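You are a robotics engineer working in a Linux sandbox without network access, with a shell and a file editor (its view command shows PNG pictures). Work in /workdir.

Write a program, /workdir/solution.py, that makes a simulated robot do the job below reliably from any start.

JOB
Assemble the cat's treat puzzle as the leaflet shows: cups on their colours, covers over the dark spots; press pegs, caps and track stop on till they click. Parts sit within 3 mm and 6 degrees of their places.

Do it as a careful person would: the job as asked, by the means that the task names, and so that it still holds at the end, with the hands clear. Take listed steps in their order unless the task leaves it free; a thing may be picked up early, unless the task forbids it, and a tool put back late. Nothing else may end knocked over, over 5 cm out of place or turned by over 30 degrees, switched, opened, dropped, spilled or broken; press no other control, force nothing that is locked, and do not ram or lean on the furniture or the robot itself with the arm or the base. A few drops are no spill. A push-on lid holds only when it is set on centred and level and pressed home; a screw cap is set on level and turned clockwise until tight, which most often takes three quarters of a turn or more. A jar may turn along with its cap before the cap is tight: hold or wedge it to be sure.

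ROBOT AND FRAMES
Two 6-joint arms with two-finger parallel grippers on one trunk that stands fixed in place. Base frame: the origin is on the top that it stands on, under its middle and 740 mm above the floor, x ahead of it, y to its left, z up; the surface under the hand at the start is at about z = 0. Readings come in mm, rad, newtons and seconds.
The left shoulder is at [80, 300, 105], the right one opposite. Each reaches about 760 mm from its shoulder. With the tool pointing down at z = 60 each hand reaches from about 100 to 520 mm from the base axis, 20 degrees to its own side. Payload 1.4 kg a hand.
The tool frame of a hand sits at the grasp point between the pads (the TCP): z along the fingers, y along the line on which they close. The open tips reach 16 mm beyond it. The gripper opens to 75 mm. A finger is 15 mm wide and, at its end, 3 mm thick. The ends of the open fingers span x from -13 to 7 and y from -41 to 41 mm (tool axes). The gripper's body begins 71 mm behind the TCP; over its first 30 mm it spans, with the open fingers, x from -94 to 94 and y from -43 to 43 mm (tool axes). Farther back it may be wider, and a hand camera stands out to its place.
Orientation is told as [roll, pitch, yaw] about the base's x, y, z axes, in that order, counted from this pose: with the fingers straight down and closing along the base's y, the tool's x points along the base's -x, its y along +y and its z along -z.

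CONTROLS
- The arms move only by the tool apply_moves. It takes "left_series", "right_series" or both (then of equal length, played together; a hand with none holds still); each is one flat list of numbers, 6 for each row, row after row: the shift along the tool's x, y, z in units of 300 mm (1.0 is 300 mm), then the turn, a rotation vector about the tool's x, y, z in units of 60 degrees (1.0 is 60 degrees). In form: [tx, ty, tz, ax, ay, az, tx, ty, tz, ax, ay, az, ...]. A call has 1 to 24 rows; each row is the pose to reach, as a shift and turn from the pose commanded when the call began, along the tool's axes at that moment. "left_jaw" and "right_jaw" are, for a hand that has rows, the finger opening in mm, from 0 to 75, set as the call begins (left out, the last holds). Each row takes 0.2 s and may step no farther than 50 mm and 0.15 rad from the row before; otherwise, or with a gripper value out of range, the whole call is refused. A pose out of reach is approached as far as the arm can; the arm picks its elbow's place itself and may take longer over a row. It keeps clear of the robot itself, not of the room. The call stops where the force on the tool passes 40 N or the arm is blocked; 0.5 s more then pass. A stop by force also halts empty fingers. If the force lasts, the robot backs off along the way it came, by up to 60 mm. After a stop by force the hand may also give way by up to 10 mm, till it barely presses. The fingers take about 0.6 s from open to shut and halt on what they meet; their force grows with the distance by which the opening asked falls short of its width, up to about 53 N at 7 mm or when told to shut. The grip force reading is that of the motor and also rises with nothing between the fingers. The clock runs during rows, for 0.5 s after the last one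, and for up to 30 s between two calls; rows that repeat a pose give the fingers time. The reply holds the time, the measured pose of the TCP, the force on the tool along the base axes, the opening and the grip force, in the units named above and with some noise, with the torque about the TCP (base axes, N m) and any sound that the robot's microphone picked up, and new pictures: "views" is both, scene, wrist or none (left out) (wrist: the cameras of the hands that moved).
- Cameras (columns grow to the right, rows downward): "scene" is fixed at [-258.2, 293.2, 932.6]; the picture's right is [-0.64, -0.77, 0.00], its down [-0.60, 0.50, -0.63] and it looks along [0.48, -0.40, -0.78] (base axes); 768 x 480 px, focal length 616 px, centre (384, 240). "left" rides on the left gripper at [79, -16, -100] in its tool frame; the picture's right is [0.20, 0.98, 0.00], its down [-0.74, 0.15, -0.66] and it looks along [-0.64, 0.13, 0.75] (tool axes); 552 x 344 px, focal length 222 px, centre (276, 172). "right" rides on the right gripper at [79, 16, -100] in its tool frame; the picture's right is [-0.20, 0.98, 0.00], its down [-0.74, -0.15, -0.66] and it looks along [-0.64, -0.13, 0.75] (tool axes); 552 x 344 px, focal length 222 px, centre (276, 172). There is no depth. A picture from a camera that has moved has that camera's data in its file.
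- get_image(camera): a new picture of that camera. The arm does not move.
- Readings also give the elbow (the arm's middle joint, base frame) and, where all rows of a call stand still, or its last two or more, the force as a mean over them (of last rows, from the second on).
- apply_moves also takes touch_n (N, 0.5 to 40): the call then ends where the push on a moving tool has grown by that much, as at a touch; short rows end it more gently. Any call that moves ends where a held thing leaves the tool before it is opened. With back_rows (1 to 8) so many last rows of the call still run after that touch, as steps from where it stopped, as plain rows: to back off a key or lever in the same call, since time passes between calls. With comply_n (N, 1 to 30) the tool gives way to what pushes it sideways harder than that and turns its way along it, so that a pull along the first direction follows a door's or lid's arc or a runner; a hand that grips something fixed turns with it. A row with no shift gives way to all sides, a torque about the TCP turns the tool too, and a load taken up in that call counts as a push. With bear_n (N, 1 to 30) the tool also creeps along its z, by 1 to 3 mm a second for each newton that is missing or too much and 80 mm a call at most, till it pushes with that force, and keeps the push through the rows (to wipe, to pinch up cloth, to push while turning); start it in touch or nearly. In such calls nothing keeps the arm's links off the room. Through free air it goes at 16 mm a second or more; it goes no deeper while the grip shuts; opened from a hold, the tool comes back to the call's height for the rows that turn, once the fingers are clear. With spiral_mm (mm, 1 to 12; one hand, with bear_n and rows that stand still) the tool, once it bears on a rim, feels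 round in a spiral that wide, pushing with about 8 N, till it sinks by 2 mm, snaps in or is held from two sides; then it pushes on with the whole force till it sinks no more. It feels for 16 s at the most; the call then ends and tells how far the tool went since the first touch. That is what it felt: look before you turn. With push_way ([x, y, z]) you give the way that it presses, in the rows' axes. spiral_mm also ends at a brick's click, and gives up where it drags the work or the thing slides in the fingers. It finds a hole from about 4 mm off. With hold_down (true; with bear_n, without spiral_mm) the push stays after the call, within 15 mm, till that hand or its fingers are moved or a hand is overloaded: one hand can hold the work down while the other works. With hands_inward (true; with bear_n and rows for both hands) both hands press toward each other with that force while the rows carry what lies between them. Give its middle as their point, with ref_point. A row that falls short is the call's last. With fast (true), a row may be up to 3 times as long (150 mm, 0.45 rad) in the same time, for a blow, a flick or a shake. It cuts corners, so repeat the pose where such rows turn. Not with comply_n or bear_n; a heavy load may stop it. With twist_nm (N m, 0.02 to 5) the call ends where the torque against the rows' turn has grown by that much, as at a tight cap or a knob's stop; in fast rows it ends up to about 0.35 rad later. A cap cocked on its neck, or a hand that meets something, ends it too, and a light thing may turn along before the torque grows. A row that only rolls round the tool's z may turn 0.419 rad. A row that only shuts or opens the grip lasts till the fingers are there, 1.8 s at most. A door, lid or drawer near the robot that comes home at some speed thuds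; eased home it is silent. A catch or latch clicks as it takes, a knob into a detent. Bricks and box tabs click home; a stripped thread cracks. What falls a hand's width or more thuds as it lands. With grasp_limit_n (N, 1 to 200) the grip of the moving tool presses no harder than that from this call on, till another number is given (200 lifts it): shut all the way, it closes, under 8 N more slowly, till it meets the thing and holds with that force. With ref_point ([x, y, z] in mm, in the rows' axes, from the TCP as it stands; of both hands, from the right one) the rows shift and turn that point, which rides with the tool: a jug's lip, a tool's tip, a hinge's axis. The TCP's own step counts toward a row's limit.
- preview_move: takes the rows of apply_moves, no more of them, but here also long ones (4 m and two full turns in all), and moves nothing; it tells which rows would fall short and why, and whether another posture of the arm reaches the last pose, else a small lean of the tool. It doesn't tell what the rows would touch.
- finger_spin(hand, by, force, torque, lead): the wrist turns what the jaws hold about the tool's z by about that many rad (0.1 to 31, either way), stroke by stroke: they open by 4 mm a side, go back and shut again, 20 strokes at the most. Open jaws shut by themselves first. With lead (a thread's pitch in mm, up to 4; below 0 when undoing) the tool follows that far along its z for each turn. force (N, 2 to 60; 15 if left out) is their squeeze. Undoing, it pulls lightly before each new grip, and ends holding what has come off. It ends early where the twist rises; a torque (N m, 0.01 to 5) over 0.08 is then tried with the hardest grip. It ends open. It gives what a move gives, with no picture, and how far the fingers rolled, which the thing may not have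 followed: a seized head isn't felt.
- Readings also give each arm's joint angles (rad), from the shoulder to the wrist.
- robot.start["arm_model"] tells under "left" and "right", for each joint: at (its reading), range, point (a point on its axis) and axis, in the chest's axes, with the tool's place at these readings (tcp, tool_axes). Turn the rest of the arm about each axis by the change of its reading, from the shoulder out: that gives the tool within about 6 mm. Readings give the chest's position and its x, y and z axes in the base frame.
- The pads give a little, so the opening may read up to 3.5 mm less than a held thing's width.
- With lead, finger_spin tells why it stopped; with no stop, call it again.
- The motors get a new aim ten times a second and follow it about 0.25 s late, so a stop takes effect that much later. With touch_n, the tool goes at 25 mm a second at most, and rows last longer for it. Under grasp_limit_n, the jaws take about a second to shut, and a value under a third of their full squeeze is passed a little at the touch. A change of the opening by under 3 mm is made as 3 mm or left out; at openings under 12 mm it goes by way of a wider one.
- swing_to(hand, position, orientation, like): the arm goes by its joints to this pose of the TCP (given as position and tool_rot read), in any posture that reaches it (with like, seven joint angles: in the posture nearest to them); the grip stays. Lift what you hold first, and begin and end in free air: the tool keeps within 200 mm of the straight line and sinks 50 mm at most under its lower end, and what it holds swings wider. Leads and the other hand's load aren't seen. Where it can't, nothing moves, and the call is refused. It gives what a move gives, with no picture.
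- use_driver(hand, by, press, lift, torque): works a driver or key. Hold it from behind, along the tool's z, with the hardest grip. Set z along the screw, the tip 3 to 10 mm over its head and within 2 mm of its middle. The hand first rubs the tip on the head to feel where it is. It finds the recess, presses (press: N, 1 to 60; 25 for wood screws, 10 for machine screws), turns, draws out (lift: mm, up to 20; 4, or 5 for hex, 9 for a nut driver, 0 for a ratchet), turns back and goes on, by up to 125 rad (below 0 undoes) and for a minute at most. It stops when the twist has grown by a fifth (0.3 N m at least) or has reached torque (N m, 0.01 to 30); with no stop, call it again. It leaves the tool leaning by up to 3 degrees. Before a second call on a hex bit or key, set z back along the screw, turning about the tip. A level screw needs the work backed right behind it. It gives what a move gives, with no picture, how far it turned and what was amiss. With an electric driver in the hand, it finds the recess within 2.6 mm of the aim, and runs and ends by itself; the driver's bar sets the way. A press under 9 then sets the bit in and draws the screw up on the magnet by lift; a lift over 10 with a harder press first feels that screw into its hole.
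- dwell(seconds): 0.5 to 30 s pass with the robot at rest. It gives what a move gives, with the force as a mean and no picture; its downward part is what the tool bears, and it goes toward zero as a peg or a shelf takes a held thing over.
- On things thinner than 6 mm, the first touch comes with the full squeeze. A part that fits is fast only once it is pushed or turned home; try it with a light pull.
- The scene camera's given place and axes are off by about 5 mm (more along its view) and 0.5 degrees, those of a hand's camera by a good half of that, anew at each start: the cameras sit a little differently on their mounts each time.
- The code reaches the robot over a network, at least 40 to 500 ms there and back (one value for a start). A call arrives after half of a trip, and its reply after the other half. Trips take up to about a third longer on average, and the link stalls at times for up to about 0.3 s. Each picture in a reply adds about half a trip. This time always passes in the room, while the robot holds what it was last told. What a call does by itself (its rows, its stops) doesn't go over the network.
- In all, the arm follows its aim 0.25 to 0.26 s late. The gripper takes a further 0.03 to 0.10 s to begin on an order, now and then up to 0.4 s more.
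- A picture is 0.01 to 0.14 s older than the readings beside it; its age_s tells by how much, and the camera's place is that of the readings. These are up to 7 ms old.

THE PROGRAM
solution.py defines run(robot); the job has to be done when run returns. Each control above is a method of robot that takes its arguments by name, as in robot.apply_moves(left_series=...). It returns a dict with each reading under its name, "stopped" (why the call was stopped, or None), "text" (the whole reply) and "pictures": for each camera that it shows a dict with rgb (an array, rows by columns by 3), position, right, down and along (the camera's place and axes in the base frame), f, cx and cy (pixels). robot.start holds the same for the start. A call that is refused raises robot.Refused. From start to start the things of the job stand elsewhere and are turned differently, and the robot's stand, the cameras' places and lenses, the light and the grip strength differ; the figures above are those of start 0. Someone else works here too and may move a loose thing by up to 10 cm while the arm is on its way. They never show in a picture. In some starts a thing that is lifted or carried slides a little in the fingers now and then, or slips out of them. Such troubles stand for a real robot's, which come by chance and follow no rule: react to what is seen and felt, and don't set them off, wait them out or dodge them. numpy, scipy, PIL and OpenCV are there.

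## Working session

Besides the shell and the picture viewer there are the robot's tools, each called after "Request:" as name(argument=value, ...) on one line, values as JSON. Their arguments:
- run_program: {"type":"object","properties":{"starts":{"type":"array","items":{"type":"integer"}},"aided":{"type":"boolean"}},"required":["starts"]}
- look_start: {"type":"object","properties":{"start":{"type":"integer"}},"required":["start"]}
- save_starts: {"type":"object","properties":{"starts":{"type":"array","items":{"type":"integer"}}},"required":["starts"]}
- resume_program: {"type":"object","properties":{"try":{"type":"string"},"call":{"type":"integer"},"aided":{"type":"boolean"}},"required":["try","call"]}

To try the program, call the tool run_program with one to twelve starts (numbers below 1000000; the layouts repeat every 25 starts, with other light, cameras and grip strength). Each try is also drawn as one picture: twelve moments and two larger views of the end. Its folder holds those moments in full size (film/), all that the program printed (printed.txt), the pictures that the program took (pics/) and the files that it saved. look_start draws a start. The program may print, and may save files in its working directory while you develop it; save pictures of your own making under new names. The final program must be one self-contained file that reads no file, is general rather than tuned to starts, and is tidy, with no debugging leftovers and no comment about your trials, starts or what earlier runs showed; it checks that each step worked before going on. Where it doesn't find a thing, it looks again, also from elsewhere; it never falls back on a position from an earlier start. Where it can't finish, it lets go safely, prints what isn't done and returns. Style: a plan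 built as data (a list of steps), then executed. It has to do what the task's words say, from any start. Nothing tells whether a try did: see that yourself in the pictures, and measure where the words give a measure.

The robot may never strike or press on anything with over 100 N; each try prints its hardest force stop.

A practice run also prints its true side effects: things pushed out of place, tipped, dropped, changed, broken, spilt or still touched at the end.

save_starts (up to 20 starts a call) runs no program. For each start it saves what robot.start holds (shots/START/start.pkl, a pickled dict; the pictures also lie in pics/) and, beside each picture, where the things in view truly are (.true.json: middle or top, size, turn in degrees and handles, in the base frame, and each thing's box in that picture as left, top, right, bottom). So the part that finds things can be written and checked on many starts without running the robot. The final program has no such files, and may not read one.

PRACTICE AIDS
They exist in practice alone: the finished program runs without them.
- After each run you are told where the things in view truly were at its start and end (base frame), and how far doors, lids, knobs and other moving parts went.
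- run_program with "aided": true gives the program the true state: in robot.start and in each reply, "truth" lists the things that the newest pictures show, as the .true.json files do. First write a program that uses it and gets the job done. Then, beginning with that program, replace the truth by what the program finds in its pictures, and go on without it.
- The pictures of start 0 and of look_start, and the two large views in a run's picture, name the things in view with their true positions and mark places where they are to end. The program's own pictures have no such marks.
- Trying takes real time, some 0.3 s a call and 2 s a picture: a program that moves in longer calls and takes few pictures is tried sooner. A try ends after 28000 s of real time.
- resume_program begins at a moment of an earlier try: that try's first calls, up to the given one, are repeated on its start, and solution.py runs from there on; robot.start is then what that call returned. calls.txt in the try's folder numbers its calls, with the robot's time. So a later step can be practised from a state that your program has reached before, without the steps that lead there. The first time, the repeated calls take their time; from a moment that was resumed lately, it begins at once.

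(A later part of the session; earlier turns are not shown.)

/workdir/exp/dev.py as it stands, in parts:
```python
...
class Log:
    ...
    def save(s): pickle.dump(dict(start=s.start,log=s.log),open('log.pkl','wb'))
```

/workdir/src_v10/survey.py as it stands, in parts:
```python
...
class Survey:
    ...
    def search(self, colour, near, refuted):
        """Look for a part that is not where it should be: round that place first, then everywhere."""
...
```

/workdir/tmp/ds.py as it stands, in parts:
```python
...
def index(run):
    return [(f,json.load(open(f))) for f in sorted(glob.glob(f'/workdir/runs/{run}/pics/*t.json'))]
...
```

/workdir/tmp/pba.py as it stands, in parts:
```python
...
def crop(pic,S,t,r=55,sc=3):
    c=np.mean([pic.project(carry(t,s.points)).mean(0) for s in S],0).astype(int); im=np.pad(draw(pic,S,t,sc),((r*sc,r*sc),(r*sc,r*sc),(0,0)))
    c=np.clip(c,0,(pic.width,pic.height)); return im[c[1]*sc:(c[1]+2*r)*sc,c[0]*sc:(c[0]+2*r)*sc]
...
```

View /workdir/tmp/a.png

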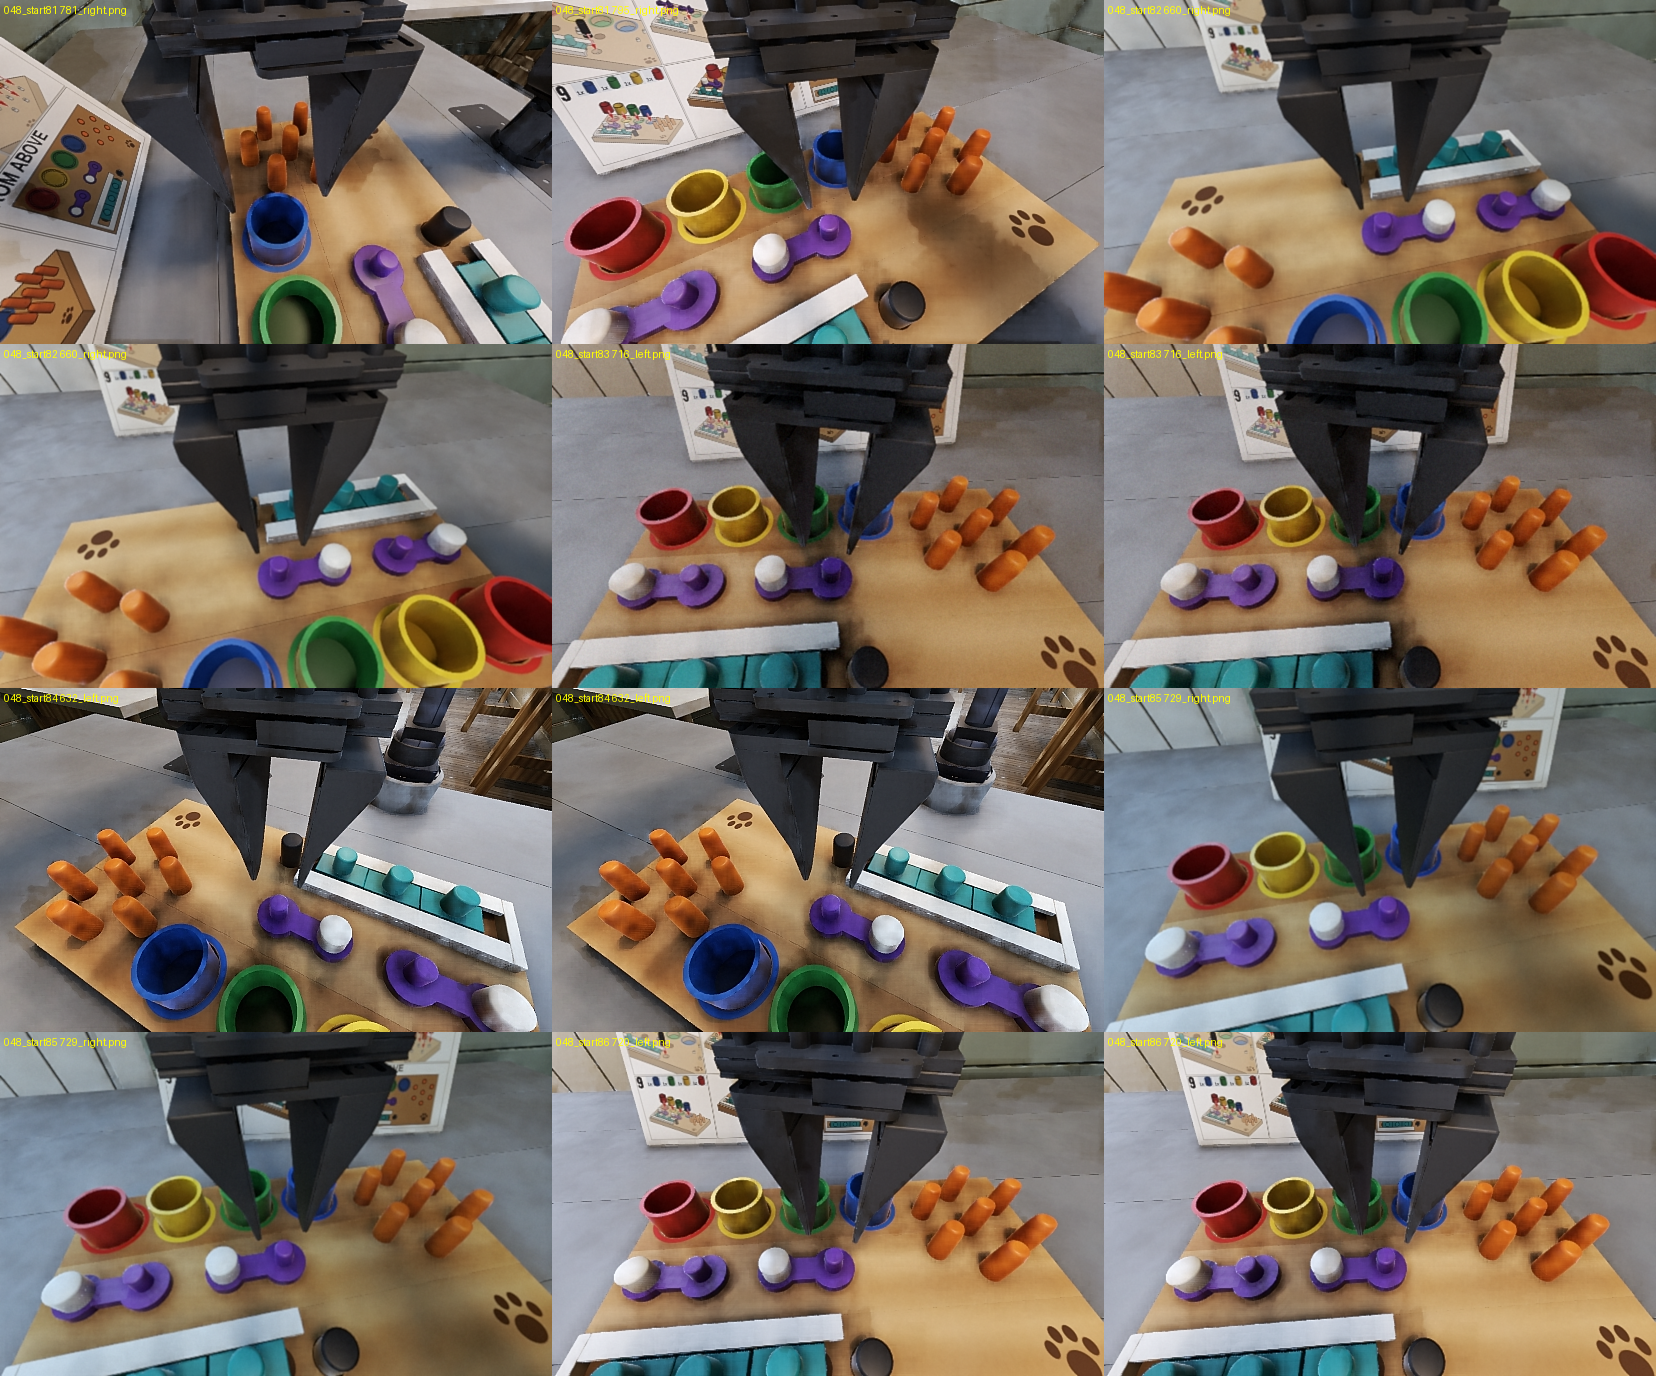

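Request:
run_program(starts=[87,88,89,90,91,92])

```text
start 87: the program ran to its end; ended at 1592 s after 740 calls; force stops 0; side effects: none; picture: runs/049_start87/film.png
truly, at the start (base frame, mm): puzzle board middle [337.0, -207.0, 23.0], turned 88.0 degrees; red treat cup middle [388.0, 201.0, 22.0], turned -36.0 degrees; yellow treat cup middle [416.0, 57.0, 22.0], turned 118.0 degrees; green treat cup middle [511.0, 233.0, 22.0], turned -177.0 degrees; blue treat cup middle [165.0, -181.0, 22.0], turned 62.0 degrees; teal slider middle [271.0, -542.0, 16.0], turned -33.0 degrees; teal slider middle [85.0, -435.0, 16.0], turned -49.0 degrees; teal slider middle [164.0, -535.0, 16.0], turned 114.0 degrees; swivel cover middle [325.0, 274.0, 13.0], turned 169.0 degrees; swivel cover middle [57.0, -118.0, 13.0], turned -65.0 degrees; track stop middle [506.0, -444.0, 10.0], turned 0.0 degrees; pivot cap middle [130.0, 168.0, 9.0], turned 112.0 degrees; pivot cap middle [503.0, -60.0, 9.0], turned -170.0 degrees; orange peg middle [159.0, -340.0, 8.0], turned 98.0 degrees; orange peg middle [267.0, -462.0, 8.0], turned 69.0 degrees; orange peg middle [523.0, -384.0, 8.0], turned -82.0 degrees
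truly, at the end (base frame, mm): puzzle board middle [337.0, -207.0, 23.0], turned 88.0 degrees; red treat cup middle [266.0, -351.0, 38.0], turned -66.0 degrees; yellow treat cup middle [269.0, -290.0, 38.0], turned 161.0 degrees; green treat cup middle [271.0, -231.0, 38.0], turned -30.0 degrees; blue treat cup middle [275.0, -170.0, 38.0], turned 150.0 degrees; teal slider middle [395.0, -338.0, 46.0], turned 87.0 degrees; teal slider middle [398.0, -248.0, 46.0], turned 88.0 degrees; teal slider middle [398.0, -293.0, 46.0], turned -93.0 degrees; swivel cover middle [335.0, -233.0, 43.0], turned 88.0 degrees; swivel cover middle [332.0, -335.0, 43.0], turned 87.0 degrees; track stop middle [401.0, -199.0, 37.0], turned -100.0 degrees; pivot cap middle [335.0, -257.0, 48.0], turned -159.0 degrees; pivot cap middle [331.0, -357.0, 48.0], turned 9.0 degrees; orange peg middle [291.0, -47.0, 49.0], turned -86.0 degrees; orange peg middle [288.0, -119.0, 49.0], turned 127.0 degrees; orange peg middle [268.0, -82.0, 49.0], turned -108.0 degrees
green cup: the part found no way in
the puzzle is assembled

start 88: the program ran to its end; ended at 1428 s after 694 calls; force stops 0; side effects: none; picture: runs/049_start88/film.png
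truly, at the start (base frame, mm): puzzle board middle [286.0, -167.0, 23.0], turned -89.0 degrees; red treat cup middle [371.0, 55.0, 22.0], turned 93.0 degrees; yellow treat cup middle [361.0, 156.0, 22.0], turned -63.0 degrees; green treat cup middle [110.0, 50.0, 22.0], turned -139.0 degrees; blue treat cup middle [144.0, 232.0, 22.0], turned 74.0 degrees; teal slider middle [455.0, -595.0, 16.0], turned -164.0 degrees; teal slider middle [325.0, -466.0, 16.0], turned 170.0 degrees; swivel cover middle [517.0, 298.0, 13.0], turned 56.0 degrees; swivel cover middle [465.0, 202.0, 13.0], turned 41.0 degrees; track stop middle [427.0, -243.0, 10.0], turned -117.0 degrees; pivot cap middle [145.0, -57.0, 9.0], turned 108.0 degrees; pivot cap middle [275.0, 162.0, 9.0], turned 7.0 degrees; orange peg middle [137.0, -219.0, 8.0], turned -155.0 degrees; orange peg middle [152.0, -586.0, 8.0], turned -158.0 degrees; orange peg middle [464.0, -444.0, 8.0], turned 3.0 degrees; orange peg middle [461.0, -387.0, 8.0], turned -172.0 degrees
truly, at the end (base frame, mm): puzzle board middle [286.0, -168.0, 23.0], turned -89.0 degrees; red treat cup middle [348.0, -21.0, 38.0], turned -92.0 degrees; yellow treat cup middle [349.0, -81.0, 38.0], turned -138.0 degrees; green treat cup middle [350.0, -140.0, 38.0], turned 148.0 degrees; blue treat cup middle [350.0, -200.0, 38.0], turned -5.0 degrees; teal slider middle [221.0, -130.0, 46.0], turned 90.0 degrees; teal slider middle [221.0, -40.0, 46.0], turned -90.0 degrees; teal slider middle [222.0, -86.0, 46.0], turned 91.0 degrees; swivel cover middle [286.0, -141.0, 43.0], turned -88.0 degrees; swivel cover middle [285.0, -40.0, 43.0], turned -89.0 degrees; track stop middle [222.0, -179.0, 37.0], turned -61.0 degrees; pivot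 cap middle [284.0, -18.0, 48.0], turned -74.0 degrees; pivot cap middle [285.0, -118.0, 48.0], turned -83.0 degrees; orange peg middle [299.0, -326.0, 49.0], turned -104.0 degrees; orange peg middle [277.0, -289.0, 49.0], turned 75.0 degrees; orange peg middle [340.0, -253.0, 49.0], turned 80.0 degrees
track stop: the part is not to be had where it was thought to be
peg 1: the table is not where it should be
peg 1: the table is not where it should be
peg 4: the part slipped out
peg 5: the arm was stopped on its way
peg 7: the part had to be pushed to a better place
red cup: the arm was stopped on its way
the puzzle is assembled

start 89: the program ran to its end; ended at 1378 s after 575 calls; force stops 1, the hardest at 40 N; side effects: none; picture: runs/049_start89/film.png
truly, at the start (base frame, mm): puzzle board middle [325.0, 100.0, 23.0], turned -90.0 degrees; red treat cup middle [339.0, 509.0, 22.0], turned 172.0 degrees; yellow treat cup middle [90.0, 136.0, 22.0], turned -100.0 degrees; green treat cup middle [314.0, 396.0, 22.0], turned -24.0 degrees; blue treat cup middle [230.0, 610.0, 22.0], turned -72.0 degrees; teal slider middle [490.0, 124.0, 16.0], turned 48.0 degrees; teal slider middle [155.0, -12.0, 16.0], turned 174.0 degrees; teal slider middle [248.0, -231.0, 16.0], turned 30.0 degrees; swivel cover middle [550.0, 507.0, 13.0], turned -174.0 degrees; swivel cover middle [160.0, 321.0, 13.0], turned -161.0 degrees; track stop middle [467.0, -109.0, 10.0], turned -106.0 degrees; pivot cap middle [246.0, 407.0, 9.0], turned 153.0 degrees; pivot cap middle [193.0, 442.0, 9.0], turned 87.0 degrees; orange peg middle [394.0, -137.0, 8.0], turned 22.0 degrees; orange peg middle [265.0, -160.0, 8.0], turned 83.0 degrees; orange peg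 middle [236.0, -348.0, 8.0], turned 52.0 degrees
truly, at the end (base frame, mm): puzzle board middle [325.0, 100.0, 23.0], turned -90.0 degrees; red treat cup middle [390.0, 247.0, 38.0], turned 79.0 degrees; yellow treat cup middle [390.0, 185.0, 38.0], turned 52.0 degrees; green treat cup middle [390.0, 126.0, 38.0], turned -158.0 degrees; blue treat cup middle [390.0, 66.0, 38.0], turned 2.0 degrees; teal slider middle [262.0, 228.0, 46.0], turned -90.0 degrees; teal slider middle [261.0, 184.0, 46.0], turned 89.0 degrees; teal slider middle [261.0, 138.0, 46.0], turned 90.0 degrees; swivel cover middle [326.0, 127.0, 43.0], turned -90.0 degrees; swivel cover middle [326.0, 227.0, 43.0], turned -90.0 degrees; track stop middle [261.0, 90.0, 37.0], turned -145.0 degrees; pivot cap middle [325.0, 250.0, 48.0], turned -73.0 degrees; pivot cap middle [325.0, 150.0, 48.0], turned -3.0 degrees; orange peg middle [357.0, -22.0, 49.0], turned -38.0 degrees; orange peg middle [378.0, -58.0, 49.0], turned 114.0 degrees; orange peg middle [336.0, 15.0, 49.0], turned 136.0 degrees
peg 4: the table is not where it should be
the puzzle is assembled

start 90: the program ran to its end; ended at 1532 s after 616 calls; force stops 0; side effects: none; picture: runs/049_start90/film.png
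truly, at the start (base frame, mm): puzzle board middle [324.0, 195.0, 23.0], turned -84.0 degrees; red treat cup middle [597.0, 444.0, 22.0], turned 150.0 degrees; yellow treat cup middle [85.0, 507.0, 22.0], turned -39.0 degrees; blue treat cup middle [141.0, 631.0, 22.0], turned 146.0 degrees; teal slider middle [558.0, -244.0, 16.0], turned -176.0 degrees; teal slider middle [97.0, -50.0, 16.0], turned -123.0 degrees; teal slider middle [317.0, -97.0, 16.0], turned 143.0 degrees; swivel cover middle [483.0, 519.0, 13.0], turned 72.0 degrees; swivel cover middle [338.0, 536.0, 13.0], turned -163.0 degrees; track stop middle [412.0, -230.0, 10.0], turned -103.0 degrees; pivot cap middle [382.0, 439.0, 9.0], turned -4.0 degrees; pivot cap middle [232.0, 676.0, 9.0], turned -31.0 degrees; orange peg middle [330.0, -32.0, 8.0], turned -21.0 degrees; orange peg middle [83.0, -133.0, 8.0], turned 150.0 degrees; orange peg middle [325.0, -173.0, 8.0], turned -37.0 degrees; orange peg middle [232.0, -50.0, 8.0], turned 71.0 degrees
truly, at the end (base frame, mm): puzzle board middle [324.0, 195.0, 23.0], turned -84.0 degrees; red treat cup middle [371.0, 347.0, 38.0], turned 49.0 degrees; yellow treat cup middle [377.0, 288.0, 38.0], turned -123.0 degrees; green treat cup middle [384.0, 228.0, 38.0], turned 179.0 degrees; blue treat cup middle [391.0, 169.0, 38.0], turned 63.0 degrees; teal slider middle [255.0, 226.0, 46.0], turned 96.0 degrees; teal slider middle [252.0, 271.0, 46.0], turned -84.0 degrees; teal slider middle [247.0, 314.0, 46.0], turned -83.0 degrees; swivel cover middle [321.0, 222.0, 43.0], turned -84.0 degrees; swivel cover middle [310.0, 322.0, 43.0], turned -84.0 degrees; track stop middle [261.0, 178.0, 37.0], turned 50.0 degrees; pivot cap middle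 [307.0, 344.0, 48.0], turned -88.0 degrees; pivot cap middle [318.0, 245.0, 48.0], turned -114.0 degrees; orange peg middle [394.0, 44.0, 49.0], turned 89.0 degrees; orange peg middle [352.0, 39.0, 49.0], turned -146.0 degrees; orange peg middle [345.0, 111.0, 49.0], turned -25.0 degrees
slider 3: the fingers did not close on the part
the puzzle is assembled

start 91: the program ran to its end; ended at 1457 s after 614 calls; force stops 0; side effects: none; picture: runs/049_start91/film.png
truly, at the start (base frame, mm): puzzle board middle [326.0, -149.0, 23.0], turned -88.0 degrees; red treat cup middle [309.0, 211.0, 22.0], turned 61.0 degrees; yellow treat cup middle [415.0, 212.0, 22.0], turned 120.0 degrees; green treat cup middle [136.0, 68.0, 22.0], turned -175.0 degrees; blue treat cup middle [135.0, -171.0, 22.0], turned 143.0 degrees; teal slider middle [342.0, -696.0, 16.0], turned 156.0 degrees; teal slider middle [209.0, -639.0, 16.0], turned -27.0 degrees; teal slider middle [262.0, -498.0, 16.0], turned 23.0 degrees; swivel cover middle [543.0, 144.0, 13.0], turned 172.0 degrees; swivel cover middle [232.0, 124.0, 13.0], turned 143.0 degrees; track stop middle [192.0, -487.0, 10.0], turned 66.0 degrees; pivot cap middle [257.0, 302.0, 9.0], turned 91.0 degrees; pivot cap middle [85.0, -79.0, 9.0], turned 100.0 degrees; orange peg middle [381.0, -526.0, 8.0], turned -126.0 degrees; orange peg middle [372.0, -588.0, 8.0], turned -91.0 degrees; orange peg middle [307.0, -577.0, 8.0], turned 143.0 degrees
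truly, at the end (base frame, mm): puzzle board middle [325.0, -149.0, 23.0], turned -88.0 degrees; red treat cup middle [383.0, -1.0, 38.0], turned 122.0 degrees; yellow treat cup middle [386.0, -61.0, 38.0], turned 76.0 degrees; green treat cup middle [388.0, -120.0, 38.0], turned 121.0 degrees; teal slider middle [257.0, -67.0, 46.0], turned 93.0 degrees; teal slider middle [256.0, -23.0, 46.0], turned 92.0 degrees; swivel cover middle [324.0, -121.0, 43.0], turned -88.0 degrees; swivel cover middle [320.0, -22.0, 43.0], turned -87.0 degrees; track stop middle [262.0, -162.0, 37.0], turned 107.0 degrees; pivot cap middle [323.0, -99.0, 48.0], turned -25.0 degrees; pivot cap middle [319.0, 1.0, 48.0], turned 147.0 degrees; orange peg middle [340.0, -234.0, 49.0], turned 122.0 degrees; orange peg middle [343.0, -306.0, 49.0], turned 86.0 degrees; orange peg middle [321.0, -271.0, 49.0], turned -97.0 degrees; orange peg middle [385.0, -305.0, 49.0], turned 107.0 degrees; orange peg middle [362.0, -269.0, 49.0], turned 137.0 degrees
slider 2: the part is not to be had where it was thought to be
the puzzle is assembled

start 92: the program ran to its end; ended at 1439 s after 630 calls; force stops 0; side effects: none; picture: runs/049_start92/film.png
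truly, at the start (base frame, mm): puzzle board middle [325.0, -200.0, 23.0], turned -90.0 degrees; red treat cup middle [105.0, 33.0, 22.0], turned -1.0 degrees; yellow treat cup middle [386.0, 138.0, 22.0], turned -134.0 degrees; green treat cup middle [313.0, 304.0, 22.0], turned 36.0 degrees; teal slider middle [254.0, -693.0, 16.0], turned 39.0 degrees; teal slider middle [139.0, -431.0, 16.0], turned -143.0 degrees; teal slider middle [415.0, -558.0, 16.0], turned -67.0 degrees; swivel cover middle [166.0, 219.0, 13.0], turned 71.0 degrees; swivel cover middle [564.0, 146.0, 13.0], turned 61.0 degrees; track stop middle [337.0, -460.0, 10.0], turned 157.0 degrees; pivot cap middle [468.0, 36.0, 9.0], turned 63.0 degrees; pivot cap middle [231.0, 163.0, 9.0], turned -63.0 degrees; orange peg middle [465.0, -428.0, 8.0], turned -4.0 degrees; orange peg middle [477.0, -221.0, 8.0], turned 1.0 degrees; orange peg middle [515.0, -633.0, 8.0], turned 58.0 degrees; orange peg middle [508.0, -526.0, 8.0], turned 26.0 degrees
truly, at the end (base frame, mm): puzzle board middle [325.0, -200.0, 23.0], turned -90.0 degrees; red treat cup middle [390.0, -53.0, 38.0], turned -135.0 degrees; yellow treat cup middle [389.0, -114.0, 38.0], turned 51.0 degrees; green treat cup middle [389.0, -175.0, 38.0], turned -131.0 degrees; blue treat cup middle [389.0, -234.0, 38.0], turned 63.0 degrees; teal slider middle [262.0, -161.0, 46.0], turned 90.0 degrees; teal slider middle [261.0, -73.0, 46.0], turned -90.0 degrees; teal slider middle [262.0, -117.0, 46.0], turned 90.0 degrees; swivel cover middle [326.0, -74.0, 43.0], turned -89.0 degrees; swivel cover middle [325.0, -173.0, 43.0], turned -91.0 degrees; track stop middle [261.0, -210.0, 37.0], turned 67.0 degrees; pivot cap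 middle [325.0, -50.0, 48.0], turned -88.0 degrees; pivot cap middle [325.0, -150.0, 48.0], turned -94.0 degrees; orange peg middle [378.0, -358.0, 49.0], turned 113.0 degrees; orange peg middle [357.0, -322.0, 49.0], turned 53.0 degrees; orange peg middle [336.0, -358.0, 49.0], turned 15.0 degrees
the puzzle is assembled
```

```bash
cd /workdir/tmp
cat > meas2.py <<'EOF'
import re
src=open('meas.py').read()
i=src.index('D={'); j=src.index('G={}')
D='''D={81:"332 -197 -90|cup 396 -51 38|cup 397 -111 38|cup 395 -170 38|cup 396 -231 38|slider 267 -71 46 90|slider 268 -115 46 90|slider 269 -161 46 91|cover 331 -70 43 -90|cover 332 -170 43 -91|stop 269 -208 37|cap 331 -47 48|cap 332 -147 48|peg 345 -356 49|peg 366 -319 49|peg 344 -283 49",
82:"237 -55 93|cup 181 -204 38|cup 178 -143 38|cup 175 -83 38|cup 172 -23 38|slider 303 -90 46 -87|slider 307 -181 46 -87|slider 306 -136 46 -87|cover 242 -182 43 92|cover 239 -82 43 92|stop 301 -42 37|cap 239 -105 48|cap 244 -205 48|peg 177 101 49|peg 242 68 49|peg 158 63 49",
83:"304 277 -91|cup 370 423 38|cup 369 363 38|cup 369 302 38|cup 367 242 38|slider 242 404 46 -91|slider 242 360 46 -90|slider 241 316 46 -91|cover 304 303 43 -91|cover 305 403 43 -91|stop 240 267 37|cap 305 327 48|cap 306 427 48|peg 335 154 49|peg 357 190 49|peg 315 191 49",
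84:"285 -73 -90|cup 349 73 38|cup 350 12 38|cup 348 -47 38|cup 350 -107 38|slider 222 10 46 89|slider 221 -34 46 -91|slider 222 54 46 -91|cover 285 -46 43 -91|cover 286 54 43 -90|stop 221 -83 37|cap 285 -23 48|cap 286 77 48|peg 296 -159 49|peg 317 -195 49|peg 296 -232 49",
85:"325 -200 -90|cup 388 -54 38|cup 390 -114 38|cup 389 -173 38|cup 388 -233 38|slider 261 -116 46 -90|slider 260 -72 46 -90|slider 262 -161 46 91|cover 325 -173 43 -90|cover 325 -72 43 -90|stop 261 -210 37|cap 325 -150 48|cap 325 -50 48|peg 378 -358 49|peg 315 -322 49|peg 336 -286 49",
86:"325 200 -90|cup 389 347 38|cup 389 287 38|cup 389 227 38|cup 388 167 38|slider 260 327 46 90|slider 261 238 46 90|slider 260 284 46 -90|cover 325 227 43 -91|cover 325 328 43 -90|stop 261 190 37|cap 325 350 48|cap 325 250 48|peg 315 78 49|peg 336 114 49|peg 378 42 49",
87:"337 -207 88|cup 266 -351 38|cup 269 -290 38|cup 271 -231 38|cup 275 -170 38|slider 395 -338 46 87|slider 398 -248 46 88|slider 398 -293 46 -93|cover 335 -233 43 88|cover 332 -335 43 87|stop 401 -199 37|cap 335 -257 48|cap 331 -357 48|peg 291 -47 49|peg 288 -119 49|peg 268 -82 49",
88:"286 -168 -89|cup 348 -21 38|cup 349 -81 38|cup 350 -140 38|cup 350 -200 38|slider 221 -130 46 90|slider 221 -40 46 -90|slider 222 -86 46 91|cover 286 -141 43 -88|cover 285 -40 43 -89|stop 222 -179 37|cap 284 -18 48|cap 285 -118 48|peg 299 -326 49|peg 277 -289 49|peg 340 -253 49",
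89:"325 100 -90|cup 390 247 38|cup 390 185 38|cup 390 126 38|cup 390 66 38|slider 262 228 46 -90|slider 261 184 46 89|slider 261 138 46 90|cover 326 127 43 -90|cover 326 227 43 -90|stop 261 90 37|cap 325 250 48|cap 325 150 48|peg 357 -22 49|peg 378 -58 49|peg 336 15 49",
90:"324 195 -84|cup 371 347 38|cup 377 288 38|cup 384 228 38|cup 391 169 38|slider 255 226 46 96|slider 252 271 46 -84|slider 247 314 46 -83|cover 321 222 43 -84|cover 310 322 43 -84|stop 261 178 37|cap 307 344 48|cap 318 245 48|peg 394 44 49|peg 352 39 49|peg 345 111 49",
91:"325 -149 -88|cup 383 -1 38|cup 386 -61 38|cup 388 -120 38|slider 257 -67 46 93|slider 256 -23 46 92|cover 324 -121 43 -88|cover 320 -22 43 -87|stop 262 -162 37|cap 323 -99 48|cap 319 1 48|peg 340 -234 49|peg 343 -306 49|peg 321 -271 49|peg 385 -305 49|peg 362 -269 49",
92:"325 -200 -90|cup 390 -53 38|cup 389 -114 38|cup 389 -175 38|cup 389 -234 38|slider 262 -161 46 90|slider 261 -73 46 -90|slider 262 -117 46 90|cover 326 -74 43 -89|cover 325 -173 43 -91|stop 261 -210 37|cap 325 -50 48|cap 325 -150 48|peg 378 -358 49|peg 357 -322 49|peg 336 -358 49"}
'''
exec(src[:i]+D+src[j:])
EOF
python meas2.py
cat > ends2.py <<'EOF'
"ends2.py RUN...: the late wrist picture that shows most separate pegs, per start"
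import sys,glob,cv2,numpy as np
from PIL import Image,ImageDraw
R=[r for a in sys.argv[1:] for r in sorted(glob.glob('/workdir/runs/'+a+'*'))]; W=Image.new('RGB',(552*3,344*((len(R)+2)//3)))
def score(f):
    h=cv2.cvtColor(cv2.imread(f),cv2.COLOR_BGR2HSV); m=((h[...,0]>4)&(h[...,0]<14)&(h[...,1]>170)).astype(np.uint8)
    n,_,s,_=cv2.connectedComponentsWithStats(m); s=s[1:][s[1:,4]>120]
    return min(len(s),7)-2*int(m[[0,-1]].any() or m[:,[0,-1]].any())
for k,r in enumerate(R):
    P=sorted(glob.glob(r+'/pics/*t.png'),key=lambda f:int(f.split('/')[-1].split('_')[0]))
    f=max(P[-40:][::-1],key=score)
    im=Image.open(f).convert('RGB').rotate(180); ImageDraw.Draw(im).text((4,4),r.split('/')[-1]+' '+f.split('/')[-1],fill=(255,255,0)); W.paste(im,(k%3*552,k//3*344))
W.save('a.png')
EOF
python ends2.py 048_start81 048_start82 049
```

```text
81 cup 1.4 slider 2.6 cover 1.0 stop 1.1 cap 1.0 peg 2.2 | turn 1.0 | slider u [1.6, 1.0, 2.4]
82 cup 1.6 slider 2.0 cover 1.7 stop 1.1 cap 0.9 peg 1.6 | turn 1.0 | slider u [-0.0, -1.9, -1.5]
83 cup 1.3 slider 1.7 cover 1.6 stop 0.6 cap 0.6 peg 1.6 | turn 1.0 | slider u [1.7, 1.1, 0.5]
84 cup 1.4 slider 1.2 cover 1.0 stop 0.5 cap 1.0 peg 0.8 | turn 1.0 | slider u [0.0, -0.6, 0.6]
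85 cup 1.4 slider 1.2 cover 1.0 stop 0.5 cap 0.0 peg 0.6 | turn 1.0 | slider u [-1.0, -0.4, -0.6]
86 cup 1.4 slider 1.4 cover 1.0 stop 0.5 cap 0.0 peg 0.6 | turn 1.0 | slider u [0.6, 0.4, -1.0]
87 cup 2.0 slider 2.0 cover 1.4 stop 0.4 cap 0.8 peg 1.5 | turn 1.0 | slider u [-1.3, -0.4, -0.8]
88 cup 1.1 slider 2.0 cover 1.6 stop 0.6 cap 0.6 peg 1.7 | turn 1.0 | slider u [-0.7, -1.5, -0.1]
89 cup 1.4 slider 1.1 cover 1.0 stop 0.5 cap 0.0 peg 0.8 | turn 1.0 | slider u [-0.4, -1.0, 0.4]
90 cup 1.8 slider 1.4 cover 1.0 stop 0.5 cap 1.3 peg 1.3 | turn 1.0 | slider u [0.4, -0.1, 1.2]
91 cup 0.9 slider 1.7 cover 1.0 stop 0.7 cap 0.8 peg 1.8 | turn 1.0 | slider u [-1.3, -0.7]
92 cup 1.4 slider 1.2 cover 1.4 stop 0.5 cap 0.0 peg 0.6 | turn 1.0 | slider u [-0.6, 0.6, -0.0]
```

View /workdir/tmp/a.png

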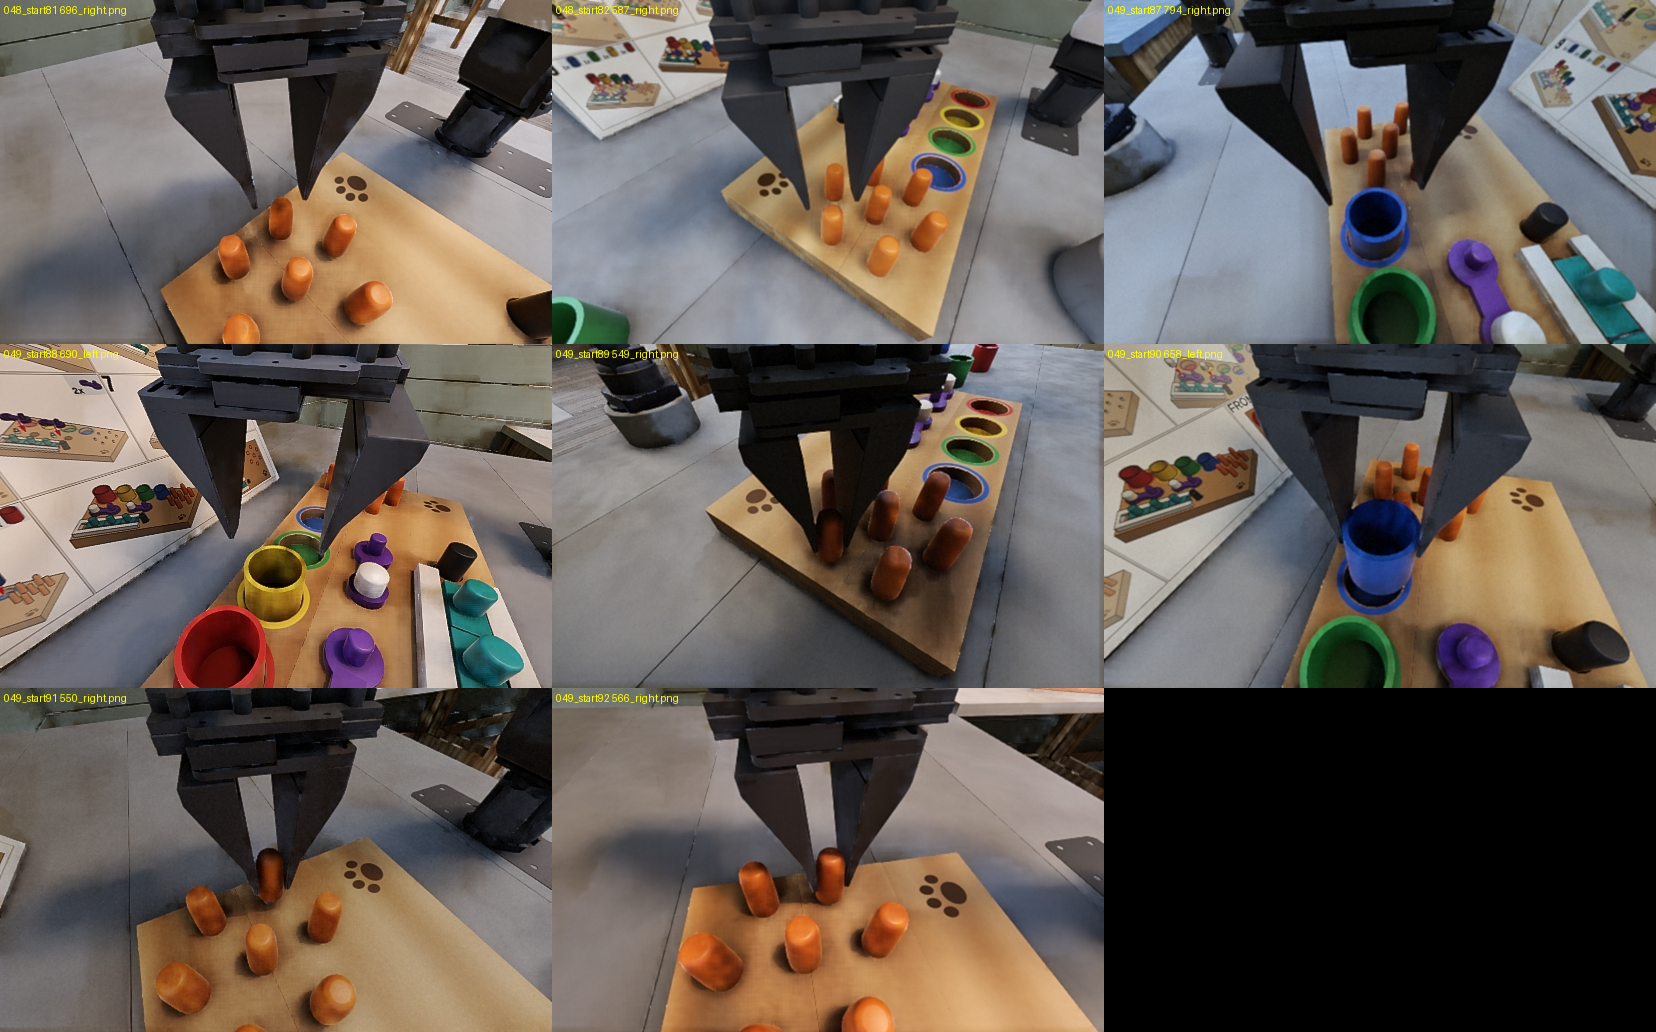

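```bash
cd /workdir/tmp; cat > ends3.py <<'EOF'
"ends3.py RUN...: per start the last wrist picture and the end scene round the board"
import sys,glob,cv2,numpy as np
from PIL import Image,ImageDraw
R=[r for a in sys.argv[1:] for r in sorted(glob.glob('/workdir/runs/'+a+'*'))]; W=Image.new('RGB',(2*(460+340),287*((len(R)+1)//2)))
for k,r in enumerate(R):
    P=sorted(glob.glob(r+'/pics/*t.png'),key=lambda f:int(f.split('/')[-1].split('_')[0]))
    im=Image.open(P[-1]).convert('RGB').rotate(180).resize((460,287),Image.LANCZOS); ImageDraw.Draw(im).text((4,4),r.split('/')[-1],fill=(255,255,0))
    f=sorted(glob.glob(r+'/film/*'))[-1]; s=cv2.imread(f); h=cv2.cvtColor(s,cv2.COLOR_BGR2HSV)
    m=((h[...,0]>122)&(h[...,0]<142)&(h[...,1]>110)&(h[...,2]>50)).astype(np.float32); y,x=np.unravel_index(cv2.GaussianBlur(m,(0,0),12).argmax(),m.shape)
    c=Image.open(f).convert('RGB').crop((x-95,y-85,x+105,y+84)).resize((340,287),Image.LANCZOS)
    W.paste(im,(k%2*800,k//2*287)); W.paste(c,(k%2*800+460,k//2*287))
W.save('a.png')
EOF
python ends3.py 048_start81 048_start82 049
```

```text
(no output)
```

View /workdir/tmp/a.png

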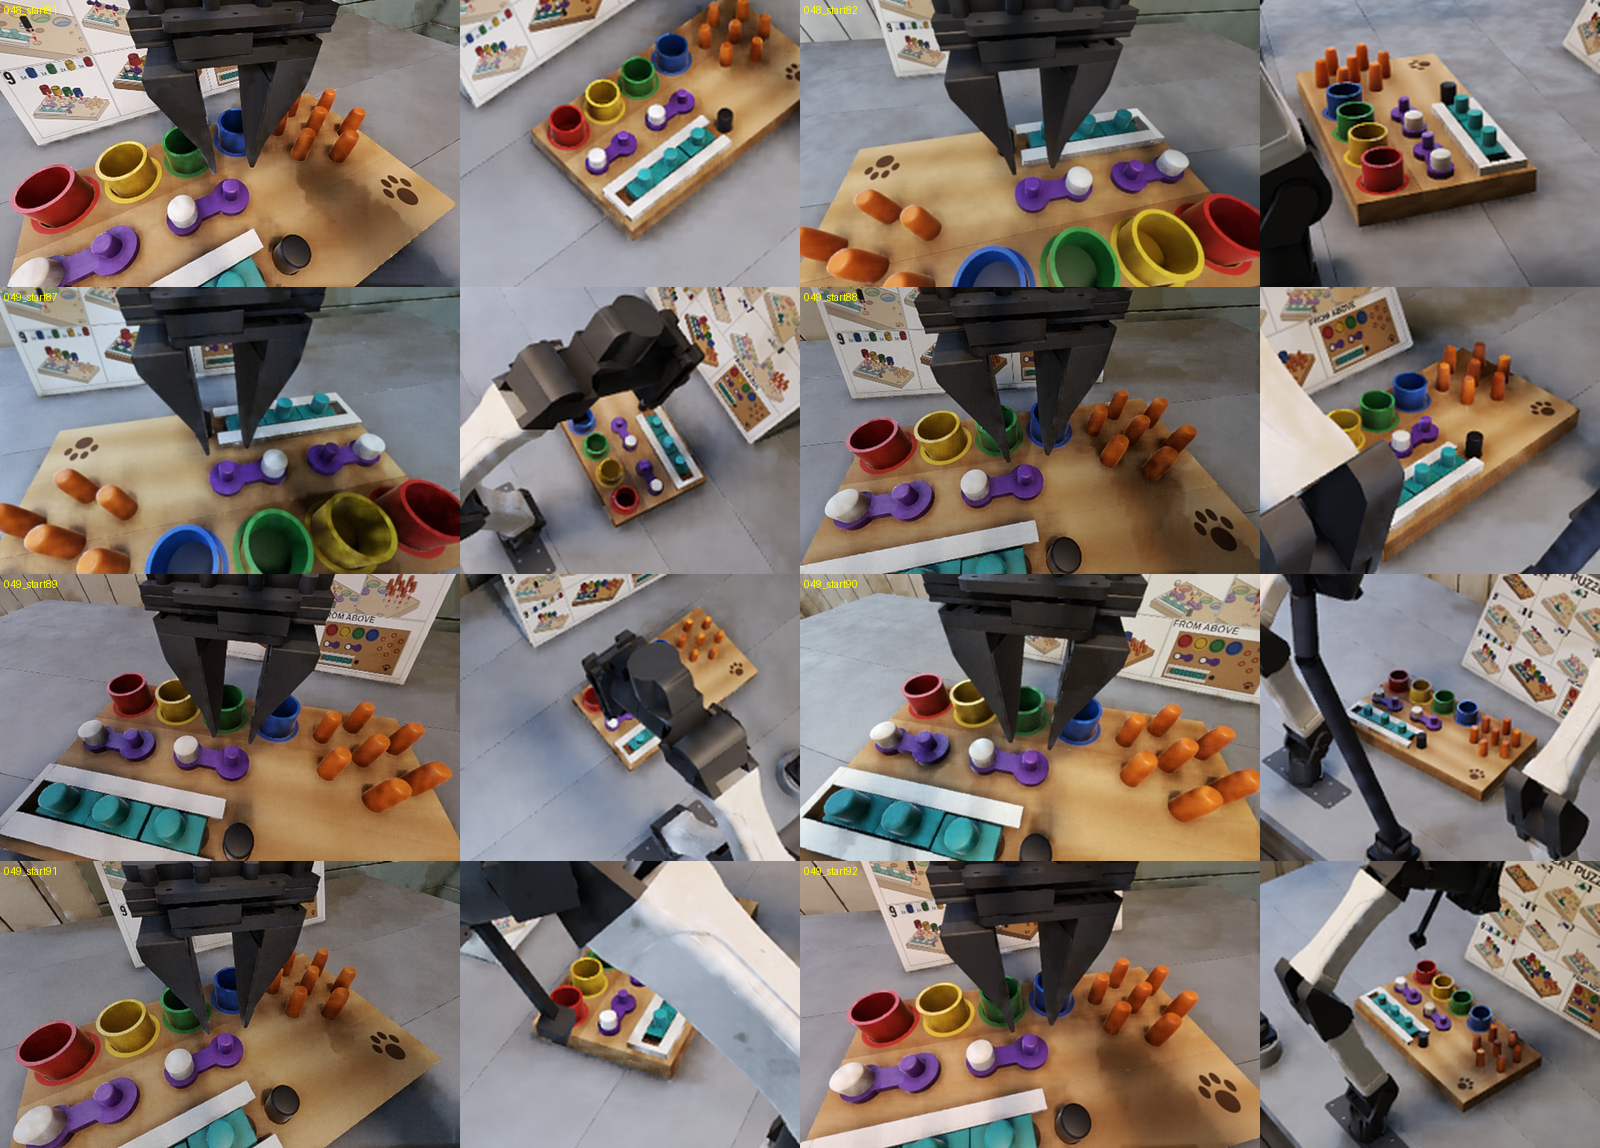

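```bash
cd /workdir/tmp; python - <<'EOF'
import glob,re,numpy as np
rows=[]
for d in sorted(glob.glob('/workdir/runs/0[34]*/dbg.txt')):
    run=d.split('/')[-2]
    if run[:3] not in('032','037','039','044','040','035'): continue
    name=None; seen={}
    for l in open(d,errors='ignore'):
        m=re.search('===== (.*) clock',l)
        if m: name=m.group(1); seen[name]=seen.get(name,0)+1
        m=re.search(r'DONE (\d+)/(\d+) c\S+ \[(.*?)\] true \[(.*?)\]',l)
        if m and name and name.startswith(('slider','cover')):
            e=np.array(m.group(3).split(),float); t=np.array(m.group(4).split(),float)
            rows.append((name[:5],seen[name],e,t,run,name))
for kind in('slide','cover'):
  for k in(1,2):
    R=[r for r in rows if r[0]==kind and r[1]==k and np.abs(r[2][:2]).max()<4 and np.abs(r[3][:2]).max()<6]
    E=np.array([r[2] for r in R]); T=np.array([r[3] for r in R])
    print(kind,'pass',k,len(R),'est mean',E.mean(0).round(2),'sd',E.std(0).round(2),'true mean',T.mean(0).round(2),'sd',T.std(0).round(2),'diff mean',(E-T).mean(0).round(2),'sd',(E-T).std(0).round(2),'max',np.abs(E-T).max(0).round(1))
R=[r for r in rows if r[0]=='slide' and r[1]==2]
print(sorted(np.round([r[2][0] for r in R],1)))
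print(sorted(np.round([r[3][0] for r in R],1)))
EOF
```

```text
slide pass 1 109 est mean [-0.12 -0.28 -0.02] sd [0.79 1.09 0.04] true mean [0.11 0.09 0.  ] sd [0.77 0.67 0.  ] diff mean [-0.23 -0.37 -0.02] sd [0.61 1.   0.04] max [2.1 2.9 0.1]
slide pass 2 106 est mean [-0.15 -0.15 -0.02] sd [0.8  0.77 0.06] true mean [0.05 0.17 0.  ] sd [0.77 0.67 0.  ] diff mean [-0.2  -0.32 -0.02] sd [0.63 0.74 0.06] max [1.7 2.3 0.2]
cover pass 1 69 est mean [-0.2  -0.   -0.05] sd [0.35 0.57 0.06] true mean [0.01 0.07 0.  ] sd [0.5  0.73 0.  ] diff mean [-0.21 -0.08 -0.05] sd [0.38 0.56 0.06] max [1.1 1.5 0.2]
cover pass 2 74 est mean [-0.19  0.19 -0.1 ] sd [0.36 0.86 0.06] true mean [-0.01  0.17  0.  ] sd [0.44 0.71 0.  ] diff mean [-0.18  0.02 -0.1 ] sd [0.37 0.81 0.06] max [1.  2.8 0.2]
[np.float64(-1.9), np.float64(-1.8), np.float64(-1.7), np.float64(-1.6), np.float64(-1.5), np.float64(-1.5), np.float64(-1.5), np.float64(-1.5), np.float64(-1.4), np.float64(-1.2), np.float64(-1.2), np.float64(-1.2), np.float64(-1.2), np.float64(-1.2), np.float64(-1.2), np.float64(-1.1), np.float64(-1.1), np.float64(-1.0), np.float64(-1.0), np.float64(-1.0), np.float64(-0.9), np.float64(-0.8), np.float64(-0.8), np.float64(-0.8), np.float64(-0.7), np.float64(-0.7), np.float64(-0.7), np.float64(-0.7), np.float64(-0.7), np.float64(-0.7), np.float64(-0.6), np.float64(-0.6), np.float64(-0.6), np.float64(-0.6), np.float64(-0.5), np.float64(-0.5), np.float64(-0.5), np.float64(-0.5), np.float64(-0.5), np.float64(-0.4), np.float64(-0.4), np.float64(-0.3), np.float64(-0.3), np.float64(-0.3), np.float64(-0.3), np.float64(-0.2), np.float64(-0.2), np.float64(-0.2), np.float64(-0.2), np.float64(-0.2), np.float64(-0.2), np.float64(-0.2), np.float64(-0.1), np.float64(-0.1), np.float64(-0.1), np.float64(-0.1), np.float64(-0.1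), np.float64(0.0), np.float64(-0.0), np.float64(-0.0), np.float64(0.0), np.float64(0.1), np.float64(0.1), np.float64(0.1), np.float64(0.1), np.float64(0.1), np.float64(0.1), np.float64(0.1), np.float64(0.2), np.float64(0.2), np.float64(0.2), np.float64(0.2), np.float64(0.3), np.float64(0.3), np.float64(0.3), np.float64(0.3), np.float64(0.3), np.float64(0.3), np.float64(0.3), np.float64(0.4), np.float64(0.4), np.float64(0.4), np.float64(0.5), np.float64(0.6), np.float64(0.6), np.float64(0.6), np.float64(0.6), np.float64(0.6), np.float64(0.7), np.float64(0.7), np.float64(0.7), np.float64(0.8), np.float64(0.8), np.float64(0.8), np.float64(0.9), np.float64(0.9), np.float64(0.9), np.float64(1.0), np.float64(1.0), np.float64(1.1), np.float64(1.3), np.float64(1.3), np.float64(1.4), np.float64(1.4), np.float64(1.4), np.float64(1.4)]
[np.float64(-1.8), np.float64(-1.6), np.float64(-1.5), np.float64(-1.5), np.float64(-1.4), np.float64(-1.3), np.float64(-1.0), np.float64(-1.0), np.float64(-1.0), np.float64(-1.0), np.float64(-0.9), np.float64(-0.9), np.float64(-0.9), np.float64(-0.8), np.float64(-0.8), np.float64(-0.7), np.float64(-0.6), np.float64(-0.6), np.float64(-0.6), np.float64(-0.6), np.float64(-0.6), np.float64(-0.6), np.float64(-0.5), np.float64(-0.5), np.float64(-0.5), np.float64(-0.5), np.float64(-0.4), np.float64(-0.4), np.float64(-0.4), np.float64(-0.4), np.float64(-0.4), np.float64(-0.4), np.float64(-0.4), np.float64(-0.4), np.float64(-0.4), np.float64(-0.4), np.float64(-0.3), np.float64(-0.3), np.float64(-0.3), np.float64(-0.3), np.float64(-0.3), np.float64(-0.3), np.float64(-0.3), np.float64(-0.3), np.float64(-0.3), np.float64(-0.1), np.float64(-0.1), np.float64(0.0), np.float64(-0.0), np.float64(0.0), np.float64(-0.0), np.float64(0.0), np.float64(0.0), np.float64(0.0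), np.float64(-0.0), np.float64(0.1), np.float64(0.1), np.float64(0.1), np.float64(0.1), np.float64(0.1), np.float64(0.2), np.float64(0.2), np.float64(0.3), np.float64(0.3), np.float64(0.3), np.float64(0.4), np.float64(0.4), np.float64(0.4), np.float64(0.4), np.float64(0.4), np.float64(0.4), np.float64(0.4), np.float64(0.5), np.float64(0.5), np.float64(0.5), np.float64(0.5), np.float64(0.5), np.float64(0.5), np.float64(0.6), np.float64(0.6), np.float64(0.6), np.float64(0.6), np.float64(0.6), np.float64(0.6), np.float64(0.7), np.float64(0.7), np.float64(0.7), np.float64(0.7), np.float64(0.8), np.float64(0.9), np.float64(1.0), np.float64(1.0), np.float64(1.0), np.float64(1.0), np.float64(1.0), np.float64(1.0), np.float64(1.0), np.float64(1.0), np.float64(1.4), np.float64(1.4), np.float64(1.4), np.float64(1.4), np.float64(1.4), np.float64(1.6), np.float64(1.6), np.float64(2.0)]
```

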